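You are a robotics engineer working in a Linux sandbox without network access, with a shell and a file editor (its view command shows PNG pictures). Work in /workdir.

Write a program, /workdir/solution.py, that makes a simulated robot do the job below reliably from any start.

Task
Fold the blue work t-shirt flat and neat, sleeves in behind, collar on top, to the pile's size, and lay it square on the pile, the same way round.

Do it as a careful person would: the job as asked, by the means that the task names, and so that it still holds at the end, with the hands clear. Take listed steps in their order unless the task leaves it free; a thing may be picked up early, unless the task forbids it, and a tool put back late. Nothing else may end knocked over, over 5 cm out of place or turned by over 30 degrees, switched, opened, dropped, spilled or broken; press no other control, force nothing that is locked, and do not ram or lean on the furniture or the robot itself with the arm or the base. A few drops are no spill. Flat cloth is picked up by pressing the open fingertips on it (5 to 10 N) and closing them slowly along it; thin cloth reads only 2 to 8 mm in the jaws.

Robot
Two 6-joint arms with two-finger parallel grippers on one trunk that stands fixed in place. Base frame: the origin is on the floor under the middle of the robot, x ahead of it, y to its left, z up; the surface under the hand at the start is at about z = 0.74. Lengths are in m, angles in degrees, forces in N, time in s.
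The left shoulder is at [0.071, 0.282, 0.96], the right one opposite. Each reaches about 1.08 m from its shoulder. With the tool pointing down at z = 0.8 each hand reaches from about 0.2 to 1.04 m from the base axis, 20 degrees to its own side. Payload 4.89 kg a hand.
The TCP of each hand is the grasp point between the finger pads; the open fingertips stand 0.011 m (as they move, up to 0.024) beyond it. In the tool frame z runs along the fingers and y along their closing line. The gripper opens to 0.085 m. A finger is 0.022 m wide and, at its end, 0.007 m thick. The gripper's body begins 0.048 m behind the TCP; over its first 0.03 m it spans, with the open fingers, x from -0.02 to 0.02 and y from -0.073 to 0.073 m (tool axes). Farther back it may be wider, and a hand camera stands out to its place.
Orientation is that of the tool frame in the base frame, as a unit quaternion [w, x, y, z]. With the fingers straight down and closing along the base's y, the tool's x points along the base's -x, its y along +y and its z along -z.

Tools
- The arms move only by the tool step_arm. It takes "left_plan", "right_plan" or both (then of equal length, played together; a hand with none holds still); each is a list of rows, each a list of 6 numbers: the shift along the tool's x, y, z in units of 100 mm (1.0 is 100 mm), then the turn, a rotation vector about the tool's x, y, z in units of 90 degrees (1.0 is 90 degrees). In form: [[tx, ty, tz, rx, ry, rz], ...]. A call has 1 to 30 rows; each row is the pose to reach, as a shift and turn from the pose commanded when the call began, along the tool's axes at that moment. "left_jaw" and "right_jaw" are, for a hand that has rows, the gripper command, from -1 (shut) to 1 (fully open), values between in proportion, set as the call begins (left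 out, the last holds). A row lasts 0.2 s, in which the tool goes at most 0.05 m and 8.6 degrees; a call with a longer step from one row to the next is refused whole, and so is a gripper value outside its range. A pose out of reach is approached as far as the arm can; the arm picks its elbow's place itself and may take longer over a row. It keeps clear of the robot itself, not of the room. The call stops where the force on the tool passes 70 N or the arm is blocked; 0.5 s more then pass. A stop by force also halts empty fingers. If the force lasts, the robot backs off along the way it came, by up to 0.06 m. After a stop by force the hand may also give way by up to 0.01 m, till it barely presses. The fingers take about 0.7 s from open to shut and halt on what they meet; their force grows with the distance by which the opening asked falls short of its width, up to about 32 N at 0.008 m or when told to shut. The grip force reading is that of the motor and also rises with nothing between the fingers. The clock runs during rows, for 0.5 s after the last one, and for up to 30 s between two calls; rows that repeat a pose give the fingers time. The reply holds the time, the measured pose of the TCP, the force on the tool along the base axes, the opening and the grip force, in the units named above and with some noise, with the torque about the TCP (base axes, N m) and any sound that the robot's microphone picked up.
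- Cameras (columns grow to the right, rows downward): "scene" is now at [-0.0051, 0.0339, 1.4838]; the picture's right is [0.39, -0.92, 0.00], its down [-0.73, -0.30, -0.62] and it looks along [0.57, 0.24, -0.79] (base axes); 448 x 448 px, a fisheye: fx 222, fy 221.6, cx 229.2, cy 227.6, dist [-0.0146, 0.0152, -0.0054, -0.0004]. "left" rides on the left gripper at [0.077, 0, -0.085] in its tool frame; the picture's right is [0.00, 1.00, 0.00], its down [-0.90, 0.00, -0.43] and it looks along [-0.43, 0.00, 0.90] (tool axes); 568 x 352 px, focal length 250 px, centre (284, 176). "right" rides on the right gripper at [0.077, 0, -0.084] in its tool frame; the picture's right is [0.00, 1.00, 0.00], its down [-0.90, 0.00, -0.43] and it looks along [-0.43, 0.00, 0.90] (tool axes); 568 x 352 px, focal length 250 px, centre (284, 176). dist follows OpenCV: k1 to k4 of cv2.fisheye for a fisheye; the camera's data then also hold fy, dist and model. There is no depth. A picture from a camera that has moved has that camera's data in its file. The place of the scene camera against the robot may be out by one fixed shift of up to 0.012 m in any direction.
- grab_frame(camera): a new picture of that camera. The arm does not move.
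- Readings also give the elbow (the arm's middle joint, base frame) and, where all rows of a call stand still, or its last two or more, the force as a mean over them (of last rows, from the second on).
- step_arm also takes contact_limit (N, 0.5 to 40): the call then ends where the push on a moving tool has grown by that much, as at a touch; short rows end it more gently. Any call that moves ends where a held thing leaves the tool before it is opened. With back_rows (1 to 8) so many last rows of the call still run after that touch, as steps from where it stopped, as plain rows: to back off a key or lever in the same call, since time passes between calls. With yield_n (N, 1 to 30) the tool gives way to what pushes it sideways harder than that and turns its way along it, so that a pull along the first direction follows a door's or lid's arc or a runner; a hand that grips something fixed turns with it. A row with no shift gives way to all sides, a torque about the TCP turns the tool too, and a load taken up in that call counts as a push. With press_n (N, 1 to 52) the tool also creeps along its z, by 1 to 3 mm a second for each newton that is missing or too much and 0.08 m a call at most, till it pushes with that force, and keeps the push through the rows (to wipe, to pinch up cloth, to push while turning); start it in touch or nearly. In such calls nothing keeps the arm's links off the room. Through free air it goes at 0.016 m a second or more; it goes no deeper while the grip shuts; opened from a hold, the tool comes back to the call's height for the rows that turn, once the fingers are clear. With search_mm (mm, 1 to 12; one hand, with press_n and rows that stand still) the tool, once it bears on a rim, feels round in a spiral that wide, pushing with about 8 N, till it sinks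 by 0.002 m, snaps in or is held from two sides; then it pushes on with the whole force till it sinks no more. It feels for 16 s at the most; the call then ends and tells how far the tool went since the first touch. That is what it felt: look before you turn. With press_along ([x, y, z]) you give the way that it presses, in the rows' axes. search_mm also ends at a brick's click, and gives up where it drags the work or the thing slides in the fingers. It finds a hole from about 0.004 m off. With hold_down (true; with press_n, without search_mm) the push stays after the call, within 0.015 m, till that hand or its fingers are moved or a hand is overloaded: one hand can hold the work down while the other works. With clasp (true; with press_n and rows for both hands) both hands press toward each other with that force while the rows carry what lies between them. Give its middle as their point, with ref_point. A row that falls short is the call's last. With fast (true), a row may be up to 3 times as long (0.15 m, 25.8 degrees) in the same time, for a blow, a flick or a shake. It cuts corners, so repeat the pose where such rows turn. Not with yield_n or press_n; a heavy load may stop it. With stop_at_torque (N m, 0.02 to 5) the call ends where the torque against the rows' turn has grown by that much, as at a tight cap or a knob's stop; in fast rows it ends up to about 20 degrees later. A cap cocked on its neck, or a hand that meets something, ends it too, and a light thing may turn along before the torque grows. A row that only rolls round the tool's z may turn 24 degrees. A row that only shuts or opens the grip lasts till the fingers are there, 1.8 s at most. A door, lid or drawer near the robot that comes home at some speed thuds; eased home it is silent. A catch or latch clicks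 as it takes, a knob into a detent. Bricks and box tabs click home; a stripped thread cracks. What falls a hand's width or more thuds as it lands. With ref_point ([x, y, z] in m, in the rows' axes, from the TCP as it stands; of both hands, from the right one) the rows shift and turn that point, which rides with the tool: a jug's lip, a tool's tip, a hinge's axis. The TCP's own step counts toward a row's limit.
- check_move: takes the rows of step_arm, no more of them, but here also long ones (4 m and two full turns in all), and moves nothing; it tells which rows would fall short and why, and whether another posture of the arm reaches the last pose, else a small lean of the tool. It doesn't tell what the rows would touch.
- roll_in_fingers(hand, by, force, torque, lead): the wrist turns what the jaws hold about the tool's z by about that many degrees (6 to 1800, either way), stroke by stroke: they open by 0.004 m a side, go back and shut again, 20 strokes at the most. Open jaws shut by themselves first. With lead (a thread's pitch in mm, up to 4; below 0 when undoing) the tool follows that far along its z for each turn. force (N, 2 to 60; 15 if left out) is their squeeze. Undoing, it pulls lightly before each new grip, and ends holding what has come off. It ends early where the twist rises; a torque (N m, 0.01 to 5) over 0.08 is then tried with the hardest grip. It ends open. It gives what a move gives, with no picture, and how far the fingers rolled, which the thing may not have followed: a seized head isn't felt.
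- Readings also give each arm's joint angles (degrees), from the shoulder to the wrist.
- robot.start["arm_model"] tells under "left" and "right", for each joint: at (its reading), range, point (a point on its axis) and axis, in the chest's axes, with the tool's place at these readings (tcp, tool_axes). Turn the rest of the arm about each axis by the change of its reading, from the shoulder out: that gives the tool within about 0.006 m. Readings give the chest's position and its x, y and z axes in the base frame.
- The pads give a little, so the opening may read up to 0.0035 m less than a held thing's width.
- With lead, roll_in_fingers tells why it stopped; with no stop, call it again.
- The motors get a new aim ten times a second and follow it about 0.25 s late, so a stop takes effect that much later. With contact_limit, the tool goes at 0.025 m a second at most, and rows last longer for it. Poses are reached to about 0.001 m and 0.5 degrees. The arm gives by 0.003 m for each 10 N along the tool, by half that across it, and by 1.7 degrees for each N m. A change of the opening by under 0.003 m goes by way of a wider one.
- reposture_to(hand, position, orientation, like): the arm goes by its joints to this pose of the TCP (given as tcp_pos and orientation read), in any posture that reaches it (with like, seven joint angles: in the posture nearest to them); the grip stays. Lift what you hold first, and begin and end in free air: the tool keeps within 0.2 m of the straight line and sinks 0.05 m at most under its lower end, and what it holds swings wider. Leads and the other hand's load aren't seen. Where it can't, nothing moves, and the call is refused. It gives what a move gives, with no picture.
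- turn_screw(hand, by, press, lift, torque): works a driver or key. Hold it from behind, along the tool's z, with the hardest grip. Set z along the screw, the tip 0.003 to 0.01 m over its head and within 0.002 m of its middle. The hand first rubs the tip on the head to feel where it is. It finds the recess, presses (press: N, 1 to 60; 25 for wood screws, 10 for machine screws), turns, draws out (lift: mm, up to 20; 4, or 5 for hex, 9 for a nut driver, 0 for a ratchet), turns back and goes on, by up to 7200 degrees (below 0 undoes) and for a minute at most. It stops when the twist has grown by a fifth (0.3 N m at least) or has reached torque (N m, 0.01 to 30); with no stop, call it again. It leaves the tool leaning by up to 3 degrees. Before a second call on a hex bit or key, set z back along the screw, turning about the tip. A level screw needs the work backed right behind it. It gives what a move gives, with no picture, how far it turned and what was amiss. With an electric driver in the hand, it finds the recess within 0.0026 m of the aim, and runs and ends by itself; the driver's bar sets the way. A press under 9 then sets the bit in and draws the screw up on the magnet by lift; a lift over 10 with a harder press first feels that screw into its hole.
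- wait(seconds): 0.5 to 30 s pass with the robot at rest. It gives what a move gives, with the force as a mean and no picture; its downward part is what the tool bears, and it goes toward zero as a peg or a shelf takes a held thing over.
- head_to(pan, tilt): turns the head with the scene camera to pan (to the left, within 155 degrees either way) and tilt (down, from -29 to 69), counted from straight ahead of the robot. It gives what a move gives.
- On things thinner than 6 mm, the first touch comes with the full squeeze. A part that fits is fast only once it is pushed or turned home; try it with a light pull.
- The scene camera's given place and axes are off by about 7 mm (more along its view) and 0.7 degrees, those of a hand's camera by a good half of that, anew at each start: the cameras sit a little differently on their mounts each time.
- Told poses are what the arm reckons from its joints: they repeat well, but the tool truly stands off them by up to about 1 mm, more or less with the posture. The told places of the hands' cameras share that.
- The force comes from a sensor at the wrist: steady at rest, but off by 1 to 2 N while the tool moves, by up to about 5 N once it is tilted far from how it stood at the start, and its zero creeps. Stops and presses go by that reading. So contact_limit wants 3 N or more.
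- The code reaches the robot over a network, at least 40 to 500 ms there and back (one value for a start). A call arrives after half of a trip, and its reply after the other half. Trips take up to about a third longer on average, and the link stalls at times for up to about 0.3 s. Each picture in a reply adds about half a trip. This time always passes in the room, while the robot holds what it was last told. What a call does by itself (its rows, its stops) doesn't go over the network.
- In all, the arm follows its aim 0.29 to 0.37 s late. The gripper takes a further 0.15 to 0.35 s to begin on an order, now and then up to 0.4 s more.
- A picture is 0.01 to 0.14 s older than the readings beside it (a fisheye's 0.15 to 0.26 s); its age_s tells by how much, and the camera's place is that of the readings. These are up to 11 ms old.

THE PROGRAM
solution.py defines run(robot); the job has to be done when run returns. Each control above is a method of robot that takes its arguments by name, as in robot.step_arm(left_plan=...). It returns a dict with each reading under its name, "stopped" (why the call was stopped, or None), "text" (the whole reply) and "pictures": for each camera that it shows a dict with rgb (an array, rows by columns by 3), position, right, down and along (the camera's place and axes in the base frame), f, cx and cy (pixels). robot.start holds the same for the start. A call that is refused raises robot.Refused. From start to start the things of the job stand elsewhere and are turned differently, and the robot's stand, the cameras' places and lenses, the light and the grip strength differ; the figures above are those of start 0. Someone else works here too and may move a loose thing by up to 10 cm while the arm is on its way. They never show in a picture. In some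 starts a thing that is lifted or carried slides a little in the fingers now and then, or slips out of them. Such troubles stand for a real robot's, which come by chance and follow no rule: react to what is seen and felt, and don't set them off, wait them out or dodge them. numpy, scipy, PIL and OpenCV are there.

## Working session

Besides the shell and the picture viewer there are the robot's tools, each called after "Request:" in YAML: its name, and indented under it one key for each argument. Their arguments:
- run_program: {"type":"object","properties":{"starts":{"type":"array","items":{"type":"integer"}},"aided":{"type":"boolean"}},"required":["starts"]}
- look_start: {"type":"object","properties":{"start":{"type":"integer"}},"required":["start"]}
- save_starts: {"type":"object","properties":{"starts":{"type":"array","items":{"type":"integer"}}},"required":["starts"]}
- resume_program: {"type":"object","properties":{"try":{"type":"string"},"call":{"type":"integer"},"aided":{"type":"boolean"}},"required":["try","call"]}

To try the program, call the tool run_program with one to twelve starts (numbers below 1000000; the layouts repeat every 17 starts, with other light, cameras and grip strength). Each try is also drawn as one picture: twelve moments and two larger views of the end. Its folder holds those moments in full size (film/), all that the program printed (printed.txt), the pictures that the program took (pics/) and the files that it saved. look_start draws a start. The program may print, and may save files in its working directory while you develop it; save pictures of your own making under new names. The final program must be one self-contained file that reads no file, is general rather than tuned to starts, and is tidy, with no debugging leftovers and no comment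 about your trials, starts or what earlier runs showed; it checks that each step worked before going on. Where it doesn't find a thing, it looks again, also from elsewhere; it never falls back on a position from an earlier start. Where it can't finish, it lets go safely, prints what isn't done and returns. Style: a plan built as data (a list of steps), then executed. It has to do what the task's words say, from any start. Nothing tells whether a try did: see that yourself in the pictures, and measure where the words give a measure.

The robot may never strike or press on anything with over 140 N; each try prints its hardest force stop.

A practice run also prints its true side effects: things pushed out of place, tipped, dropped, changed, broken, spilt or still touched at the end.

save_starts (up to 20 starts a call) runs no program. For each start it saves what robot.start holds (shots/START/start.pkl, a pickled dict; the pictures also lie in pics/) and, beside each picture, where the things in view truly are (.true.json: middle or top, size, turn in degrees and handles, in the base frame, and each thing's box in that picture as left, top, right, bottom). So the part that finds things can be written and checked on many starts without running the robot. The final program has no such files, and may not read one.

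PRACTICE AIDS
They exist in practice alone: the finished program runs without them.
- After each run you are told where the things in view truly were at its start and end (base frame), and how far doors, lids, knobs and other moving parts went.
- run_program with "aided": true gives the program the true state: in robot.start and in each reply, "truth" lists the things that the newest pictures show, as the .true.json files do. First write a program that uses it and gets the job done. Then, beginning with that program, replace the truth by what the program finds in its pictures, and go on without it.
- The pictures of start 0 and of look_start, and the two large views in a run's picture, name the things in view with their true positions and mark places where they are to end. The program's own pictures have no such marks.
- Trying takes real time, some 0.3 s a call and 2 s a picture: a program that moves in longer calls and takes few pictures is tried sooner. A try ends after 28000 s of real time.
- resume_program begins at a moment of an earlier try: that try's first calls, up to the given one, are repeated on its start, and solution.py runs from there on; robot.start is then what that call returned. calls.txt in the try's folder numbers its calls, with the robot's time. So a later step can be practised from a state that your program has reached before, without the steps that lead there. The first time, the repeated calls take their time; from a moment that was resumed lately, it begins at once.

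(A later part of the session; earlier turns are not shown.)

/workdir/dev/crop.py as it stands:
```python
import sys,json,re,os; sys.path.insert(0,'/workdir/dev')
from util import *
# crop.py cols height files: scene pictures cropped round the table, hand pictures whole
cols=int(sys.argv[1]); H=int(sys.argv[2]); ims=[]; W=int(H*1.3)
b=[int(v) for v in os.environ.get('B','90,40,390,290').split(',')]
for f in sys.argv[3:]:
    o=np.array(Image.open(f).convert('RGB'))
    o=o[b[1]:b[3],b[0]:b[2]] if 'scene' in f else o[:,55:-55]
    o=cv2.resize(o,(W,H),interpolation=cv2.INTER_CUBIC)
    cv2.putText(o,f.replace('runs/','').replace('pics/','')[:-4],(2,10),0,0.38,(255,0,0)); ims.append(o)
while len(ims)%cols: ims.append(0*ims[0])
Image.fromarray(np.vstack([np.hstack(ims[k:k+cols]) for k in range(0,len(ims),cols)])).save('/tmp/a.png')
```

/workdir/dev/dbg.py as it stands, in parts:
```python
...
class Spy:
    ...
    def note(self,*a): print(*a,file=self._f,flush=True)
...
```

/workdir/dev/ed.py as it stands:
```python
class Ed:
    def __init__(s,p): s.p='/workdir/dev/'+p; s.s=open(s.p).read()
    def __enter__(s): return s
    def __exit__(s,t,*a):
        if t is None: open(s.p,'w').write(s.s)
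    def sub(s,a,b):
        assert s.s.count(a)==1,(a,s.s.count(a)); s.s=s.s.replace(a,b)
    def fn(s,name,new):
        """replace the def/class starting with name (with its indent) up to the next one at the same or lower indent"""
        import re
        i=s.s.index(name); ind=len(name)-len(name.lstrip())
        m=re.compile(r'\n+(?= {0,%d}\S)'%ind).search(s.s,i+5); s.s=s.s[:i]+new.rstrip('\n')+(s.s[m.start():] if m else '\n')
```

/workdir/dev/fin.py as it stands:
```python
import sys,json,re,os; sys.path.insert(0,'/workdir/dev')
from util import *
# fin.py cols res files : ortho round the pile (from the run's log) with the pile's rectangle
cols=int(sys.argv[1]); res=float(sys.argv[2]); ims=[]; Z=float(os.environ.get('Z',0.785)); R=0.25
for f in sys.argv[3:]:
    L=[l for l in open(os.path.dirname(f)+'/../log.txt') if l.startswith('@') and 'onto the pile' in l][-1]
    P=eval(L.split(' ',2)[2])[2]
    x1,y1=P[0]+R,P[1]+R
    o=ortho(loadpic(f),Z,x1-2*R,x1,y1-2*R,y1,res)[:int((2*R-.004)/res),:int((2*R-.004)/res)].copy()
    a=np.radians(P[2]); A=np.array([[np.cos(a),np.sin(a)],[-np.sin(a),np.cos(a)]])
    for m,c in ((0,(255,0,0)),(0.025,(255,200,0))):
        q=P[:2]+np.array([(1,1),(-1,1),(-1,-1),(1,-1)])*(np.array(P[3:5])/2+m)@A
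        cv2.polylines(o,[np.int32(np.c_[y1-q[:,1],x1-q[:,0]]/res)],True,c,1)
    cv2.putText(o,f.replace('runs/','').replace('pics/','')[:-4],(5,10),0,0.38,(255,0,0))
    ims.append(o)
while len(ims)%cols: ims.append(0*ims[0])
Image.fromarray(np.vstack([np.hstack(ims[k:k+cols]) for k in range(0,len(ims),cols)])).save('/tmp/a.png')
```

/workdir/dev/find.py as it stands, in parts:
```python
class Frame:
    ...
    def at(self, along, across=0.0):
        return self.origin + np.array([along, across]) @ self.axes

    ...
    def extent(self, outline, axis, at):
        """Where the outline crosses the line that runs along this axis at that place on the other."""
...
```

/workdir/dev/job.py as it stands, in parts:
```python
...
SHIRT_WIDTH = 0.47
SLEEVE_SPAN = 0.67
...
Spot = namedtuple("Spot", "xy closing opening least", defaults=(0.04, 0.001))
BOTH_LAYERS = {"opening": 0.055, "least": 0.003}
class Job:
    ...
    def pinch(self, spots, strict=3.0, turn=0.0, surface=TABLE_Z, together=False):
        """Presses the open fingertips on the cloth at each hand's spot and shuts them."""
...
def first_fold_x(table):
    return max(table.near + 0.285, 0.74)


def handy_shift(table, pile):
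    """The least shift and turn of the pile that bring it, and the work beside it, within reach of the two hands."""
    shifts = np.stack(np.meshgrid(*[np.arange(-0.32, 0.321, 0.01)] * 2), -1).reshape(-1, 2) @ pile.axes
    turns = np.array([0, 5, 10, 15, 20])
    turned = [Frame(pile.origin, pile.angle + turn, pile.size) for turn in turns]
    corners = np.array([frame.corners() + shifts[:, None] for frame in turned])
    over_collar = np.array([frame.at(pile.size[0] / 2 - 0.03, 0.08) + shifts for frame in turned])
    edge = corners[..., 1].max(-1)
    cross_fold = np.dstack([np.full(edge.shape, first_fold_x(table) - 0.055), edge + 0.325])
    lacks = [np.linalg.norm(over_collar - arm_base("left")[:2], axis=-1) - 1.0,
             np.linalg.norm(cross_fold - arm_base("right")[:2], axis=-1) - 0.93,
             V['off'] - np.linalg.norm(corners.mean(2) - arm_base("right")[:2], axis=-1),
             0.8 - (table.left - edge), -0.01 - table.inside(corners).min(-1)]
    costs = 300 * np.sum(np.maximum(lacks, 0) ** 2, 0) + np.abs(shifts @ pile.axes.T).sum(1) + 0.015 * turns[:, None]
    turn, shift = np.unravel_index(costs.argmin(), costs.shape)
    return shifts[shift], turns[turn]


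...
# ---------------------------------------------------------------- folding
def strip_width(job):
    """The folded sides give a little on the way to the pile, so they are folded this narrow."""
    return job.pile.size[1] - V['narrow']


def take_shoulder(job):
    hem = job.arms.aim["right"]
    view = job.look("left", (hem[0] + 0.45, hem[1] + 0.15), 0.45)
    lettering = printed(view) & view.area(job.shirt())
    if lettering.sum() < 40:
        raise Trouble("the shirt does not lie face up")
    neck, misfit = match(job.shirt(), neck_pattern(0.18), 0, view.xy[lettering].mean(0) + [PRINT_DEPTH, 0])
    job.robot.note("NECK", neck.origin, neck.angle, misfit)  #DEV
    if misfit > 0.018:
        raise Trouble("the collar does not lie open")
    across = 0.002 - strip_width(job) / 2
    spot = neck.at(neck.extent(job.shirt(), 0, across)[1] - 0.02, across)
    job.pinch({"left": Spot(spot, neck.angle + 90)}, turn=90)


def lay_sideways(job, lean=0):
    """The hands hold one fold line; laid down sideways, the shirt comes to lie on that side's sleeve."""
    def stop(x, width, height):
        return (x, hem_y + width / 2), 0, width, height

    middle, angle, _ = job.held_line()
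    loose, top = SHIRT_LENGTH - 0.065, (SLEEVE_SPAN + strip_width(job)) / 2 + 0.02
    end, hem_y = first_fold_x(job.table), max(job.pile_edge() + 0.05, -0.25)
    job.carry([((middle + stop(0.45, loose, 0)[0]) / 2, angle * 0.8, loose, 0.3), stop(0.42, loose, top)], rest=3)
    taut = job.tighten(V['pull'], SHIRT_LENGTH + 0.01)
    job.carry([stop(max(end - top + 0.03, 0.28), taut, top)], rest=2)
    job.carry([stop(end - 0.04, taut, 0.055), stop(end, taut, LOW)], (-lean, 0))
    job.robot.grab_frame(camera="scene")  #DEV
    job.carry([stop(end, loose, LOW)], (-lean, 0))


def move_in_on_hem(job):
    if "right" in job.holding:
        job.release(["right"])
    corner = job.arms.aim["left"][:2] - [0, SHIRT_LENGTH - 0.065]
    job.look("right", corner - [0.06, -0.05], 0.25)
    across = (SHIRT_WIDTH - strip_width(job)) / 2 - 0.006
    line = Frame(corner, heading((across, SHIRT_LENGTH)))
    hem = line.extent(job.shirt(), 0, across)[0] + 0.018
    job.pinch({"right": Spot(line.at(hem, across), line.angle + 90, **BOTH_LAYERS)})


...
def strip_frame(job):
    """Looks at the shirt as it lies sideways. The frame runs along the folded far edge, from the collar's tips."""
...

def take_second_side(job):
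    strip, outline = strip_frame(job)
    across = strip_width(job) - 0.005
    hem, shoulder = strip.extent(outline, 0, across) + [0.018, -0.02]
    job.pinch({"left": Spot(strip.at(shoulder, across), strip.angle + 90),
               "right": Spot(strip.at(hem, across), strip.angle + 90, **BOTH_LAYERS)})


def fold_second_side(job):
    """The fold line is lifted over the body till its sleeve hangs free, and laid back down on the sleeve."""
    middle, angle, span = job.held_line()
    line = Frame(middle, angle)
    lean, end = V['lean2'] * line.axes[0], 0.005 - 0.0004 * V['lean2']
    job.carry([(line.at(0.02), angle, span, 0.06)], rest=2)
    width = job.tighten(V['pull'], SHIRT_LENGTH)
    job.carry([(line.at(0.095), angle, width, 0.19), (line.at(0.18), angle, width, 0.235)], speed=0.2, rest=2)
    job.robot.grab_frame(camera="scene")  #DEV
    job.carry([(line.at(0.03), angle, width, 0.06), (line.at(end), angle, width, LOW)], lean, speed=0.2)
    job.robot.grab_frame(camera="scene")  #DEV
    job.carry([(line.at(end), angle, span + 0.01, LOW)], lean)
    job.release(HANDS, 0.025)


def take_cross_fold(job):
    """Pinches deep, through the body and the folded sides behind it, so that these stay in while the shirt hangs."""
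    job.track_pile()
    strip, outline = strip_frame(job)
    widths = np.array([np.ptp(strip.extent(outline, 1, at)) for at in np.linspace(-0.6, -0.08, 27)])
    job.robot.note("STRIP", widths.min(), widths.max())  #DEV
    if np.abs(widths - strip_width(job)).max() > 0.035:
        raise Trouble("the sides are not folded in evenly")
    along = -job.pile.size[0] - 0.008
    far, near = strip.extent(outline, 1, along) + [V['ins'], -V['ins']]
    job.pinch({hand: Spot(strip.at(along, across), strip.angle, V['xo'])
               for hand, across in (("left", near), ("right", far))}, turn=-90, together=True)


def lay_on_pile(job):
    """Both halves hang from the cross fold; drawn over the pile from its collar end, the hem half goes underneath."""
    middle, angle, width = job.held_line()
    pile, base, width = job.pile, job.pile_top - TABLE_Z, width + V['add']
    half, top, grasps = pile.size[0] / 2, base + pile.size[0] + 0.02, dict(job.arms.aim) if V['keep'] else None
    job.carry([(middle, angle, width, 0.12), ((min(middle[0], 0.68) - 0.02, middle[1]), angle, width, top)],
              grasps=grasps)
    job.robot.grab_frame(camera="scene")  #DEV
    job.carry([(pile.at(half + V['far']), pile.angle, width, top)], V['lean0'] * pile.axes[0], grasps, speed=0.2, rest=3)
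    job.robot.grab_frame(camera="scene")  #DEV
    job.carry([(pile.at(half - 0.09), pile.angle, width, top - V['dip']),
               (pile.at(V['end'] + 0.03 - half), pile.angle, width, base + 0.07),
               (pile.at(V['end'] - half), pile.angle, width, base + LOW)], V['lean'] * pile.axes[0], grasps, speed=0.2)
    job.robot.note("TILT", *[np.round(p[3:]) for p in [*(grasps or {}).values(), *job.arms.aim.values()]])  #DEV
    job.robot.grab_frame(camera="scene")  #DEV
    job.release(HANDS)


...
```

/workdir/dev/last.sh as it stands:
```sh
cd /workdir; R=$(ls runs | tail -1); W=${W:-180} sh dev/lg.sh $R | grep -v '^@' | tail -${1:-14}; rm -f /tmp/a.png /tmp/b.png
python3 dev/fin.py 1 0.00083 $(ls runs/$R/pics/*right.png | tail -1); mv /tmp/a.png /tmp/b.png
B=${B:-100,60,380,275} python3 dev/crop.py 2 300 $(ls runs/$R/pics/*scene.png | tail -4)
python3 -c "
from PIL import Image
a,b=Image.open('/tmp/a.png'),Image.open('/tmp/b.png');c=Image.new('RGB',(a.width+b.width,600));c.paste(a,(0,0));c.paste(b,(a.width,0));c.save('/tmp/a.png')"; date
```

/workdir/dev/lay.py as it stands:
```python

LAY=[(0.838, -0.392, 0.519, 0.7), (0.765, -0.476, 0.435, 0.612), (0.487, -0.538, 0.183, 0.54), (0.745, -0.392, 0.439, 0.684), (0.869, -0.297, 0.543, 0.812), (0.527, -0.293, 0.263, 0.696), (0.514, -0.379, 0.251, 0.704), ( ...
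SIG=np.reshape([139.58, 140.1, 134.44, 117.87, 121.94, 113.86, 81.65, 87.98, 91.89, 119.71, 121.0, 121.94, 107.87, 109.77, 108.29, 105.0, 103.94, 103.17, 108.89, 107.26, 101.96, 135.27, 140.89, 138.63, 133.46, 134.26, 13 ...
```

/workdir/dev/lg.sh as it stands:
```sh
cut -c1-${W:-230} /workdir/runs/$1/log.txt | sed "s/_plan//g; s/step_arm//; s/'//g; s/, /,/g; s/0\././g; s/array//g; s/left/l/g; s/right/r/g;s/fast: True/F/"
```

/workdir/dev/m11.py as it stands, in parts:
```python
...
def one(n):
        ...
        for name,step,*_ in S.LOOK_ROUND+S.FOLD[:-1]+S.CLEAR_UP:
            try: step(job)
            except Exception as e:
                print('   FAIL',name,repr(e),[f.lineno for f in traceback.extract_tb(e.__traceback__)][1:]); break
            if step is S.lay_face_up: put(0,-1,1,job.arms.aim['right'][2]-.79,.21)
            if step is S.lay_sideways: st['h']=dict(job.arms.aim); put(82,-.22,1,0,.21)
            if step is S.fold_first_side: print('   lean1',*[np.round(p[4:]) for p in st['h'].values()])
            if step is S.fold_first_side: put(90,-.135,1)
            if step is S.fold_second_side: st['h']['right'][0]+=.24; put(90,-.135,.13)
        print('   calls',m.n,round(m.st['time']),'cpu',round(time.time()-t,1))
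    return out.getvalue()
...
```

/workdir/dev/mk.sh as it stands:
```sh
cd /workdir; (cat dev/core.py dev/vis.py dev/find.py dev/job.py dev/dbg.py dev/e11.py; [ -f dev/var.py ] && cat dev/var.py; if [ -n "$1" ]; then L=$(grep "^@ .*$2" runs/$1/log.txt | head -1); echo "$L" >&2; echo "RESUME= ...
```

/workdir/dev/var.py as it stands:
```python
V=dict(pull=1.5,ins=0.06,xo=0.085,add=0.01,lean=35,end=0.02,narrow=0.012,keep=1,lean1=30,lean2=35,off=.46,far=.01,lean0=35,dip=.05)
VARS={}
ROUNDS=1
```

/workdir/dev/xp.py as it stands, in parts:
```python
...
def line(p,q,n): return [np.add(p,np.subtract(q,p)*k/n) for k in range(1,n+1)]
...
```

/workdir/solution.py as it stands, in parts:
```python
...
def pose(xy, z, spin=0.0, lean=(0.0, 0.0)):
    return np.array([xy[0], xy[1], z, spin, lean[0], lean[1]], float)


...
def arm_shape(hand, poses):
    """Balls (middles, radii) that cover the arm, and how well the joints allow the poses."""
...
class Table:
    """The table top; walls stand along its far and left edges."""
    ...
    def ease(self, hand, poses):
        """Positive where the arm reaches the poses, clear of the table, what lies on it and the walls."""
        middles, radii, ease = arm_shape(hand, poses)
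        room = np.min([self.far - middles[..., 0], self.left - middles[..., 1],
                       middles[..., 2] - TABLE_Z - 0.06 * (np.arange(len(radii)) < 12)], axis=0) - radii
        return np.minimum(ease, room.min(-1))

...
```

View /tmp/a.png

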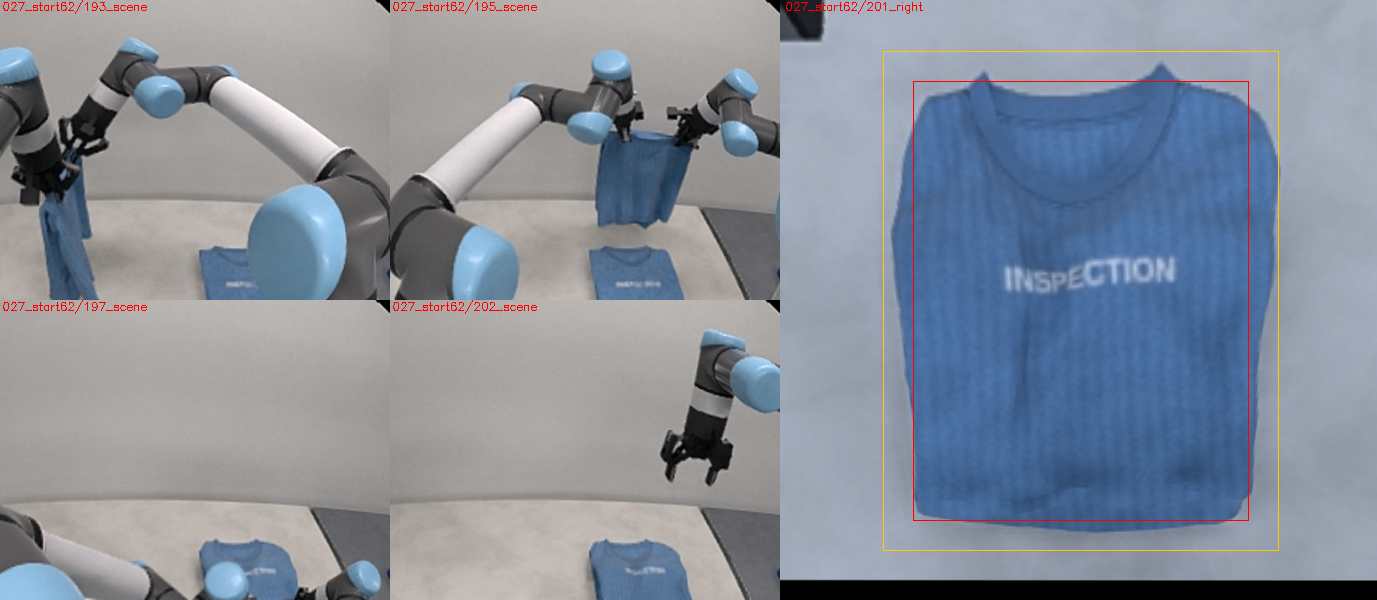

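```bash
cd /workdir/dev; python3 - <<'E'
from ed import Ed
with Ed('job.py') as e:
    e.sub('''[(pile.at(half - 0.09), pile.angle, width, top - V['dip']),
               (pile''','[(pile')
E
sed -i 's/ins=0.06/ins=0.072/; s/add=0.01/add=0.005/; s/far=.01/far=.025/' var.py; cd ..; sh dev/mk.sh 026_start62 "pinch the cross"
```

```text
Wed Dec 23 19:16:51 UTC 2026@ 146 ('pinch the cross fold', [0.33, 1.075, -0.7027, 0.6948], [0.607, -0.2963, -0.0016, 0.3641, 0.2776], [])
```

Request:
resume_program:
  try: "026_start62"
  call: 146
  aided: true

```text
start 62: the program ran to its end; ended at 286 s after 24 calls; force stops 0; side effects: none; picture: runs/028_start62/film.png
truly, at the start (base frame, m): blue work t-shirt middle [0.564, 0.065, 0.781], its own corners (two of the hem, then the upper outer ends) [[0.436, 0.127, 0.742], [0.567, 0.083, 0.741], [0.469, 0.001, 0.743], [0.506, 0.153, 0.741]], the middle of its top edge [0.701, 0.038, 0.749], 13% lying open; folded work t-shirt middle [0.608, -0.291, 0.769], turned -89.0 degrees; folded work t-shirt middle [0.614, -0.299, 0.749], turned -92.0 degrees
truly, at the end (base frame, m): blue work t-shirt middle [0.587, -0.289, 0.794], its own corners (two of the hem, then the upper outer ends) [[0.704, -0.186, 0.783], [0.687, -0.313, 0.782], [0.689, -0.274, 0.784], [0.685, -0.28, 0.801]], the middle of its top edge [0.78, -0.274, 0.781], 30% lying open; folded work t-shirt middle [0.608, -0.291, 0.769], turned -89.0 degrees; folded work t-shirt middle [0.614, -0.299, 0.749], turned -92.0 degrees
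[]
```

```bash
cd /workdir; B=130,40,400,248 sh dev/last.sh 16 | grep -E "^(12|15|16|22|TILT|FINAL|Wed)"
```

```text
15 [128r 27.7s] grab_frame {camera: scene} taken ([[.475,.168,.853],[.59,.191,.884],[.555,.191,.893],[.576,.226,.917]],[.576,.248,.809],.08,1.1
16 [170r 275.6s]  {r: 19,l: 19} l:[.814,-.231,1.159] F[-.3,-2.8,-.1] w.0081 r:[.812,-.359,1.164] F[-1.7,1.0,.8] w.0073 
TILT [-1. 28. -.] [ -1. -1.   .] [-89.  18. -28.] [-89.  17.  1.]
22 [234r 284.7s]  {F,r: 7,r_jaw: 1.0,l: 7} l:[.448,.45,1.143] F[.0,-.5,-.7] w.0405 r:[.535,-.294,1.189] F[-.4,-.9,
FINAL .01595163075845113 162 [.022 .009]
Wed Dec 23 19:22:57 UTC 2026
```

View /tmp/a.png

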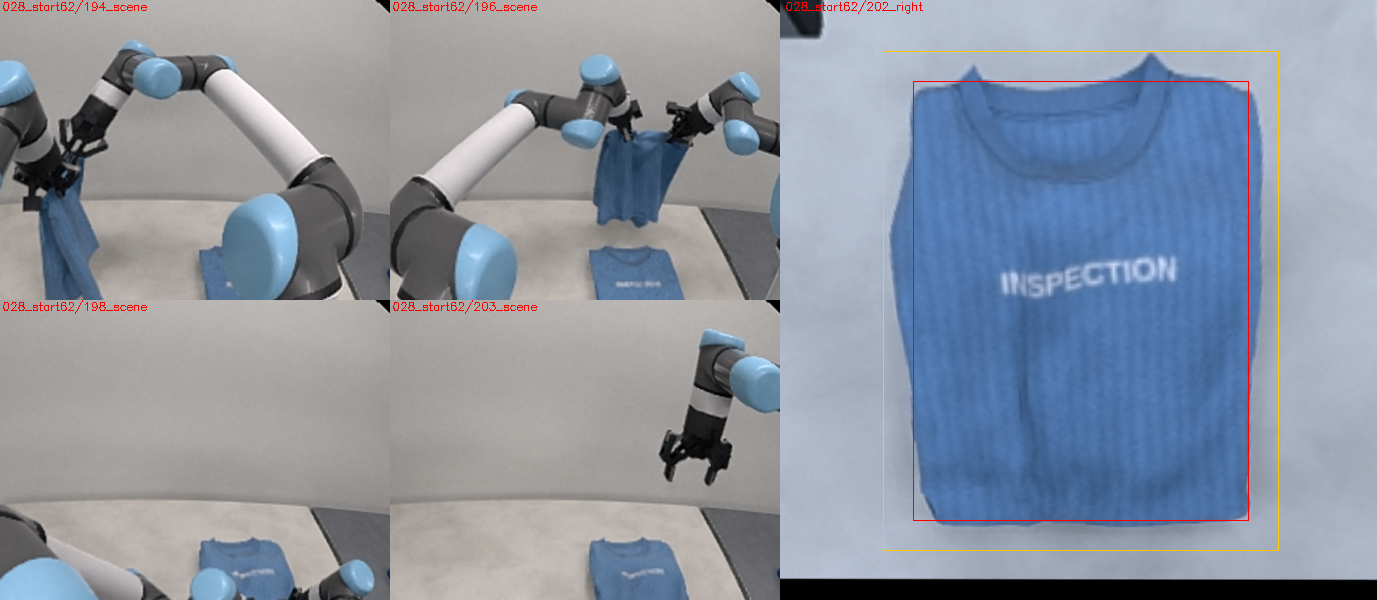

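```bash
cd /workdir/dev; python3 - <<'E'
from ed import Ed
with Ed('job.py') as e:
    e.fn("def strip_width",'''def strip_widths(job):
    """How far apart the side folds are at the hem and at the shoulders, which widen a little on the way to the pile."""
    return job.pile.size[1] + np.array(V['taper'])''')
    e.sub("across = 0.002 - strip_width(job) / 2","across = 0.01 - strip_widths(job)[1] / 2")
    e.sub('Spot(spot, neck.angle + 90)}','Spot(spot, neck.angle + 90, 0.035)}')
    e.sub("(SLEEVE_SPAN + strip_width(job)) / 2 + 0.02","(SLEEVE_SPAN + job.pile.size[1]) / 2 + 0.01")
    e.sub("max(end - top + 0.03, 0.28)","end - top - 0.005")
    e.sub("stop(end - 0.04, taut, 0.055)","stop(end - 0.07, taut, 0.055)")
    e.sub("table.near + 0.285, 0.74","table.near + 0.295, 0.77")
    e.sub("(SHIRT_WIDTH - strip_width(job)) / 2","(SHIRT_WIDTH - strip_widths(job)[0]) / 2")
    e.fn("def take_second_side",'''def take_second_side(job):
    strip, outline = strip_frame(job)
    hem, shoulder = (strip.at(strip.extent(outline, 0, across)[end] + inward, across)
                     for end, inward, across in zip((0, 1), (0.018, -0.02), strip_widths(job) - 0.005))
    job.pinch({"left": Spot(shoulder, strip.angle + 90), "right": Spot(hem, strip.angle + 90, **BOTH_LAYERS)})''')
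    e.sub("(line.at(0.18), angle, width, 0.235)","(line.at(V['over']), angle, width, 0.23)")
    e.sub("(line.at(0.03), angle, width, 0.06), (line.at(end)","(line.at(V['lead']), angle, width, 0.06), (line.at(end)")
    e.sub("np.abs(widths - strip_width(job))","np.abs(widths - job.pile.size[1])")
    e.sub("along = -job.pile.size[0] - 0.008","along = 0.003 - job.pile.size[0]")
    e.sub("first_fold_x(table) - 0.055","first_fold_x(table) - 0.07")
    e.sub("base + pile.size[0] + 0.02,","base + pile.size[0] + 0.015,")
    e.sub('''grasps, speed=0.2, rest=3)
''','''grasps, speed=0.2, rest=3)
    job.robot.note("TILT", *[np.round(p[4:]) for p in job.arms.aim.values()])  #DEV
''')
E
cat > var.py <<'E'
V=dict(pull=1.5,ins=0.074,xo=0.085,add=0.005,lean=35,end=0.02,taper=[.007,-.011],keep=1,lean1=30,lean2=35,off=.5,far=.025,lean0=35,over=.225,lead=.06)
VARS={}
ROUNDS=1
E
sed -i 's/put(90,-.135,.13)/put(90,-.135,.14)/' m11.py
cd ..; sh dev/mk.sh; python3 dev/m11.py 2>&1 | tr '\n' ' ' | sed 's/layout/\nL/g; s/  */ /g' | cut -c1-330
```

```text
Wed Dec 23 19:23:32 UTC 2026

L 0 slide [-0.1 0.08] 0 lean1 [-15. 0.] [-15. 0.] TILT [ 60. -35.] [33. 0.] TILT [-0. 35. -0.] [160. 9. -3.] [-74. 43. -23.] [86. 33. 0.] push 1 -0.11 push 0 0.07 calls 145 232 cpu 4.5 
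L 1 slide [-0.14 0.12] 0 lean1 [-30. 0.] [-30. 0.] TILT [ 57. -41.] [35. 29.] TILT [ 0. 20. 0.] [ 0. -20. -0.] [-92. 26. -20.] [-92. 27. 20.] push 0 0.14 push 1 -0.12 calls 144 233 cpu 4.9 
L 2 slide [0.07 0.09] 0 lean1 [-22. 0.] [-22. 0.] TILT [ 53. -47.] [33. 43.] TILT [-0. 0. 0.] [ -0. -30. 0.] [-85. 0. 0.] [-85. -3. 30.] push 1 -0.08 push 0 -0.08 calls 145 232 cpu 4.9 
L 3 slide [-0.09 0.1 ] 0 lean1 [-30. 0.] [-30. 0.] TILT [ 52. -53.] [36. 14.] TILT [ 0. 28. 0.] [ -0. -10. 0.] [-101. 20. -32.] [-101. 28. 5.] push 0 0.11 push 1 -0.08 calls 144 234 cpu 4.5 
L 4 slide [-0.12 -0.03] 0 lean1 [-8. 0.] [-8. 0.] TILT [ 63. -47.] [33. 1.] TILT [-0. 35. -0.] [160. 9. -3.] [-72. 44. -22.] [88. 33. 1.] push 0 0.12 calls 139 220 cpu 4.2 
L 5 lean1 [-22. 0.] [-22. 0.] TILT [ 42. -26.] [44. 25.] TILT [ 0. 35. 0.] [ 0. -14. 14.] [-78. 7. -34.] [-78. 11. 17.] calls 125 191 cpu 3.9 
L 6 slide [0.04 0. ] 0 lean1 [-30. 0.] [-30. 0.] TILT [ 56. -58.] [40. 21.] TILT [-0. 20. -0.] [ -0. -20. 0.] [-105. 3. -21.] [-105. 14. 17.] push 0 -0.04 calls 138 219 cpu 4.0 
L 7 slide [-0.14 0.12] 0 lean1 [-15. 0.] [-15. 0.] TILT [ 56. -41.] [33. -4.] TILT [-0. 35. -0.] [160. 9. -3.] [-82. 40. -29.] [78. 33. -4.] push 1 -0.14 push 0 0.12 calls 145 233 cpu 4.6 
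L 8 slide [-0.12 -0.25] 10 lean1 [-8. 0.] [-8. 0.] FAIL fold the shirt onto the pile Trouble('the arms find no free way') [1019, 665, 237] calls 128 199 cpu 4.1 
L 9 slide [-0.08 0.01] 0 lean1 [-22. 0.] [-22. 0.] TILT [ 60. -35.] [35. -0.] TILT [-0. 35. -0.] [170. 10. -2.] [-75. 43. -24.] [95. 35. -0.] push 0 0.07 push 1 -0.03 calls 145 233 cpu 4.1 
L 10 slide [ 0.05 -0. ] 0 lean1 [-30. 0.] [-30. 0.] TILT [ 25. -29.] [26. 19.] TILT [ 0. 28. 0.] [ 0. -10. -0.] [-93. 7. -28.] [-93. 9. 10.] push 0 -0.05 calls 138 218 cpu 4.0 
L 11 lean1 [-30. 0.] [-30. 0.] TILT [ 35. -27.] [34. 21.] TILT [-0. 28. -0.] [ 0. -10. -0.] [-90. 17. -28.] [-90. 18. 10.] calls 125 190 cpu 3.9 
L 12 slide [-0.07 0.02] 0 lean1 [-30. 10.] [-30. 0.] TILT [ 51. -46.] [34. 32.] TILT [-0. 20. -0.] [ 0. -20. -0.] [-88. 36. -18.] [-88. 34. 22.] push 0 0.07 push 1 -0.02 calls 144 234 cpu 4.8 
L 13 slide [-0.04 0.05] 0 lean1 [-22. 0.] [-22. 0.] TILT [ 57. -40.] [46. 23.] TILT [ 0. 35. 0.] [ 0. -14. 14.] [-81. 40. -28.] [-81. 46. 23.] push 1 -0.06 push 0 0.03 calls 144 234 cpu 4.7 
L 14 slide [0.05 0.15] 5 lean1 [-23. 10.] [-22. 0.] TILT [ 50. -63.] [39. 23.] TILT [ 0. 20. 0.] [ 0. -20. -0.] [-102. 4. -21.] [-102. 13. 18.] push 1 -0.159 push 0 -0.024 calls 145 233 cpu 4.7 
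L 15 slide [0.04 0.01] 0 lean1 [-30. 0.] [-30. 0.] TILT [ 34. -17.] [21. 18.] TILT [ 0. 28. 0.] [ 0. -10. -0.] [-71. 17. -23.] [-71. 5. 12.] push 0 -0.04 calls 138 219 cpu 3.9 
L 16 slide [-0.11 -0.12] 0 lean1 [-15. 0.] [-15. 0.] TILT [ 55. -43.] [34. -7.] TILT [ 0. 35. 0.] [170. 10. -2.] [-86. 38. -32.] [84. 34. -7.] push 0 0.12 push 1 0.11 calls 145 234 cpu 2.1 
```

```bash
cd /workdir; cat > /tmp/t.py <<'E'
import sys; sys.path.insert(0,'/workdir')
from solution import *
T=Table(0.55, 1.3, -0.57, 0.85)
for xc,y in ((.71,.235),(.74,.2),(.64,.2),(.64,.05)):
  for span in (.125,.135):
    for tl,tr in ((35,10),(40,10),(35,5),(35,0),(28,-10)):
        l,r=pose((xc-span/2,y),.754,0,(tl,0)),pose((xc+span/2,y),.754,0,(tr,0))
        a,ra,_=arm_shape('left',l); b,rb,_=arm_shape('right',r)
        d=np.linalg.norm(a[:,None]-b,axis=-1)-ra[:,None]-rb
        print(xc,y,span,tl,tr,round(T.ease('left',l),3),round(T.ease('right',r),3),round(d.min(),3),np.unravel_index(d.argmin(),d.shape))
E
python3 /tmp/t.py | sed 's/np.int64//g'; grep TILT runs/026_*/log.txt
```

```text
0.71 0.235 0.125 35 10 0.011 -0.021 0.015 ((13), (16))
0.71 0.235 0.125 40 10 0.005 -0.021 0.022 ((13), (16))
0.71 0.235 0.125 35 5 0.011 -0.036 0.022 ((13), (16))
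0.71 0.235 0.125 35 0 0.011 -0.051 0.03 ((13), (16))
0.71 0.235 0.125 28 -10 0.011 -0.084 0.037 ((13), (16))
0.71 0.235 0.135 35 10 0.011 -0.025 0.025 ((13), (16))
0.71 0.235 0.135 40 10 0.005 -0.025 0.032 ((13), (16))
0.71 0.235 0.135 35 5 0.011 -0.039 0.032 ((13), (16))
0.71 0.235 0.135 35 0 0.011 -0.055 0.04 ((13), (16))
0.71 0.235 0.135 28 -10 0.011 -0.088 0.047 ((13), (16))
0.74 0.2 0.125 35 10 0.011 -0.019 0.015 ((13), (16))
0.74 0.2 0.125 40 10 0.005 -0.019 0.022 ((13), (16))
0.74 0.2 0.125 35 5 0.011 -0.034 0.022 ((13), (16))
0.74 0.2 0.125 35 0 0.011 -0.051 0.03 ((13), (16))
0.74 0.2 0.125 28 -10 0.011 -0.085 0.037 ((13), (16))
0.74 0.2 0.135 35 10 0.011 -0.023 0.025 ((13), (16))
0.74 0.2 0.135 40 10 0.005 -0.023 0.032 ((13), (16))
0.74 0.2 0.135 35 5 0.011 -0.038 0.032 ((13), (16))
0.74 0.2 0.135 35 0 0.011 -0.055 0.04 ((13), (16))
0.74 0.2 0.135 28 -10 0.011 -0.089 0.047 ((13), (16))
0.64 0.2 0.125 35 10 0.011 0.011 0.015 ((13), (16))
0.64 0.2 0.125 40 10 0.005 0.011 0.022 ((13), (16))
0.64 0.2 0.125 35 5 0.011 0.011 0.022 ((13), (16))
0.64 0.2 0.125 35 0 0.011 0.011 0.03 ((13), (16))
0.64 0.2 0.125 28 -10 0.011 -0.008 0.037 ((13), (16))
0.64 0.2 0.135 35 10 0.011 0.011 0.025 ((13), (16))
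0.64 0.2 0.135 40 10 0.005 0.011 0.032 ((13), (16))
0.64 0.2 0.135 35 5 0.011 0.011 0.032 ((13), (16))
0.64 0.2 0.135 35 0 0.011 0.011 0.04 ((13), (16))
0.64 0.2 0.135 28 -10 0.011 -0.012 0.047 ((13), (16))
0.64 0.05 0.125 35 10 0.011 0.011 0.015 ((13), (16))
0.64 0.05 0.125 40 10 0.005 0.011 0.022 ((13), (16))
0.64 0.05 0.125 35 5 0.011 0.011 0.022 ((13), (16))
0.64 0.05 0.125 35 0 0.011 0.011 0.03 ((13), (16))
0.64 0.05 0.125 28 -10 0.011 0.011 0.037 ((13), (16))
0.64 0.05 0.135 35 10 0.011 0.011 0.025 ((13), (16))
0.64 0.05 0.135 40 10 0.005 0.011 0.032 ((13), (16))
0.64 0.05 0.135 35 5 0.011 0.011 0.032 ((13), (16))
0.64 0.05 0.135 35 0 0.011 0.011 0.04 ((13), (16))
0.64 0.05 0.135 28 -10 0.011 0.011 0.047 ((13), (16))
runs/026_start51/log.txt:TILT [-0. 40. -0.] [-0. 10. -0.] [-75.  44. -29.] [-75.  36.   0.]
runs/026_start53/log.txt:TILT [-2. 10. -0.] [ -2. -20.   1.] [-85.   1. -10.] [-85.  -2.  20.]
runs/026_start55/log.txt:TILT [ 0. 35.  0.] [10. 10.  2.] [-72.  44. -22.] [-62.  38.   2.]
runs/026_start56/log.txt:TILT [-2. 28. -1.] [-2.  0.  0.] [-79.  14. -26.] [-79.   9.   2.]
runs/026_start60/log.txt:TILT [-1. 35. -1.] [-1. 20. -0.] [-77.  42. -25.] [-77.  38. -10.]
runs/026_start61/log.txt:TILT [-2. 28. -1.] [-2.  0.  0.] [-93.  -1. -28.] [-93.   0.  -0.]
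runs/026_start62/log.txt:TILT [-1. 20. -0.] [ -1. -10.   0.] [-91.  17. -20.] [-91.  18.  10.]
runs/026_start66/log.txt:TILT [-1. 10. -0.] [ -1. -10.   0.] [-71.   3.  -9.] [-71.  -3.   9.]
```

```bash
cd /workdir && ls dev && wc -l dev/core.py dev/vis.py dev/find.py dev/job.py dev/dbg.py dev/e11.py && cat dev/var.py && cat dev/mk.sh
```

```text
base.py
core.py
core_023.py
crop.py
dbg.py
e1.py
e10.py
e11.py
e2.py
e3.py
e4.py
e5.py
e6.py
e7.py
e8.py
e9.py
ed.py
fin.py
find.py
hangz.py
job.py
job_023.py
job_026.py
job_old.py
last.sh
lay.py
layouts.json
lg.sh
m10.py
m11.py
mk.sh
mock.py
mont.py
off.py
pk.py
pre.py
strip.py
sum.sh
ten.py
top.py
util.py
var.py
var_old.py
vis.py
xp.py
  294 dev/core.py
   93 dev/vis.py
  143 dev/find.py
  591 dev/job.py
   22 dev/dbg.py
   13 dev/e11.py
 1156 total
V=dict(pull=1.5,ins=0.074,xo=0.085,add=0.005,lean=35,end=0.02,taper=[.007,-.011],keep=1,lean1=30,lean2=35,off=.5,far=.025,lean0=35,over=.225,lead=.06)
VARS={}
ROUNDS=1
cd /workdir; (cat dev/core.py dev/vis.py dev/find.py dev/job.py dev/dbg.py dev/e11.py; [ -f dev/var.py ] && cat dev/var.py; if [ -n "$1" ]; then L=$(grep "^@ .*$2" runs/$1/log.txt | head -1); echo "$L" >&2; echo "RESUME=$(echo "$L" | cut -d" " -f3-)"; else echo RESUME=None; fi) > solution.py; python3 -c "import solution"; date
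```

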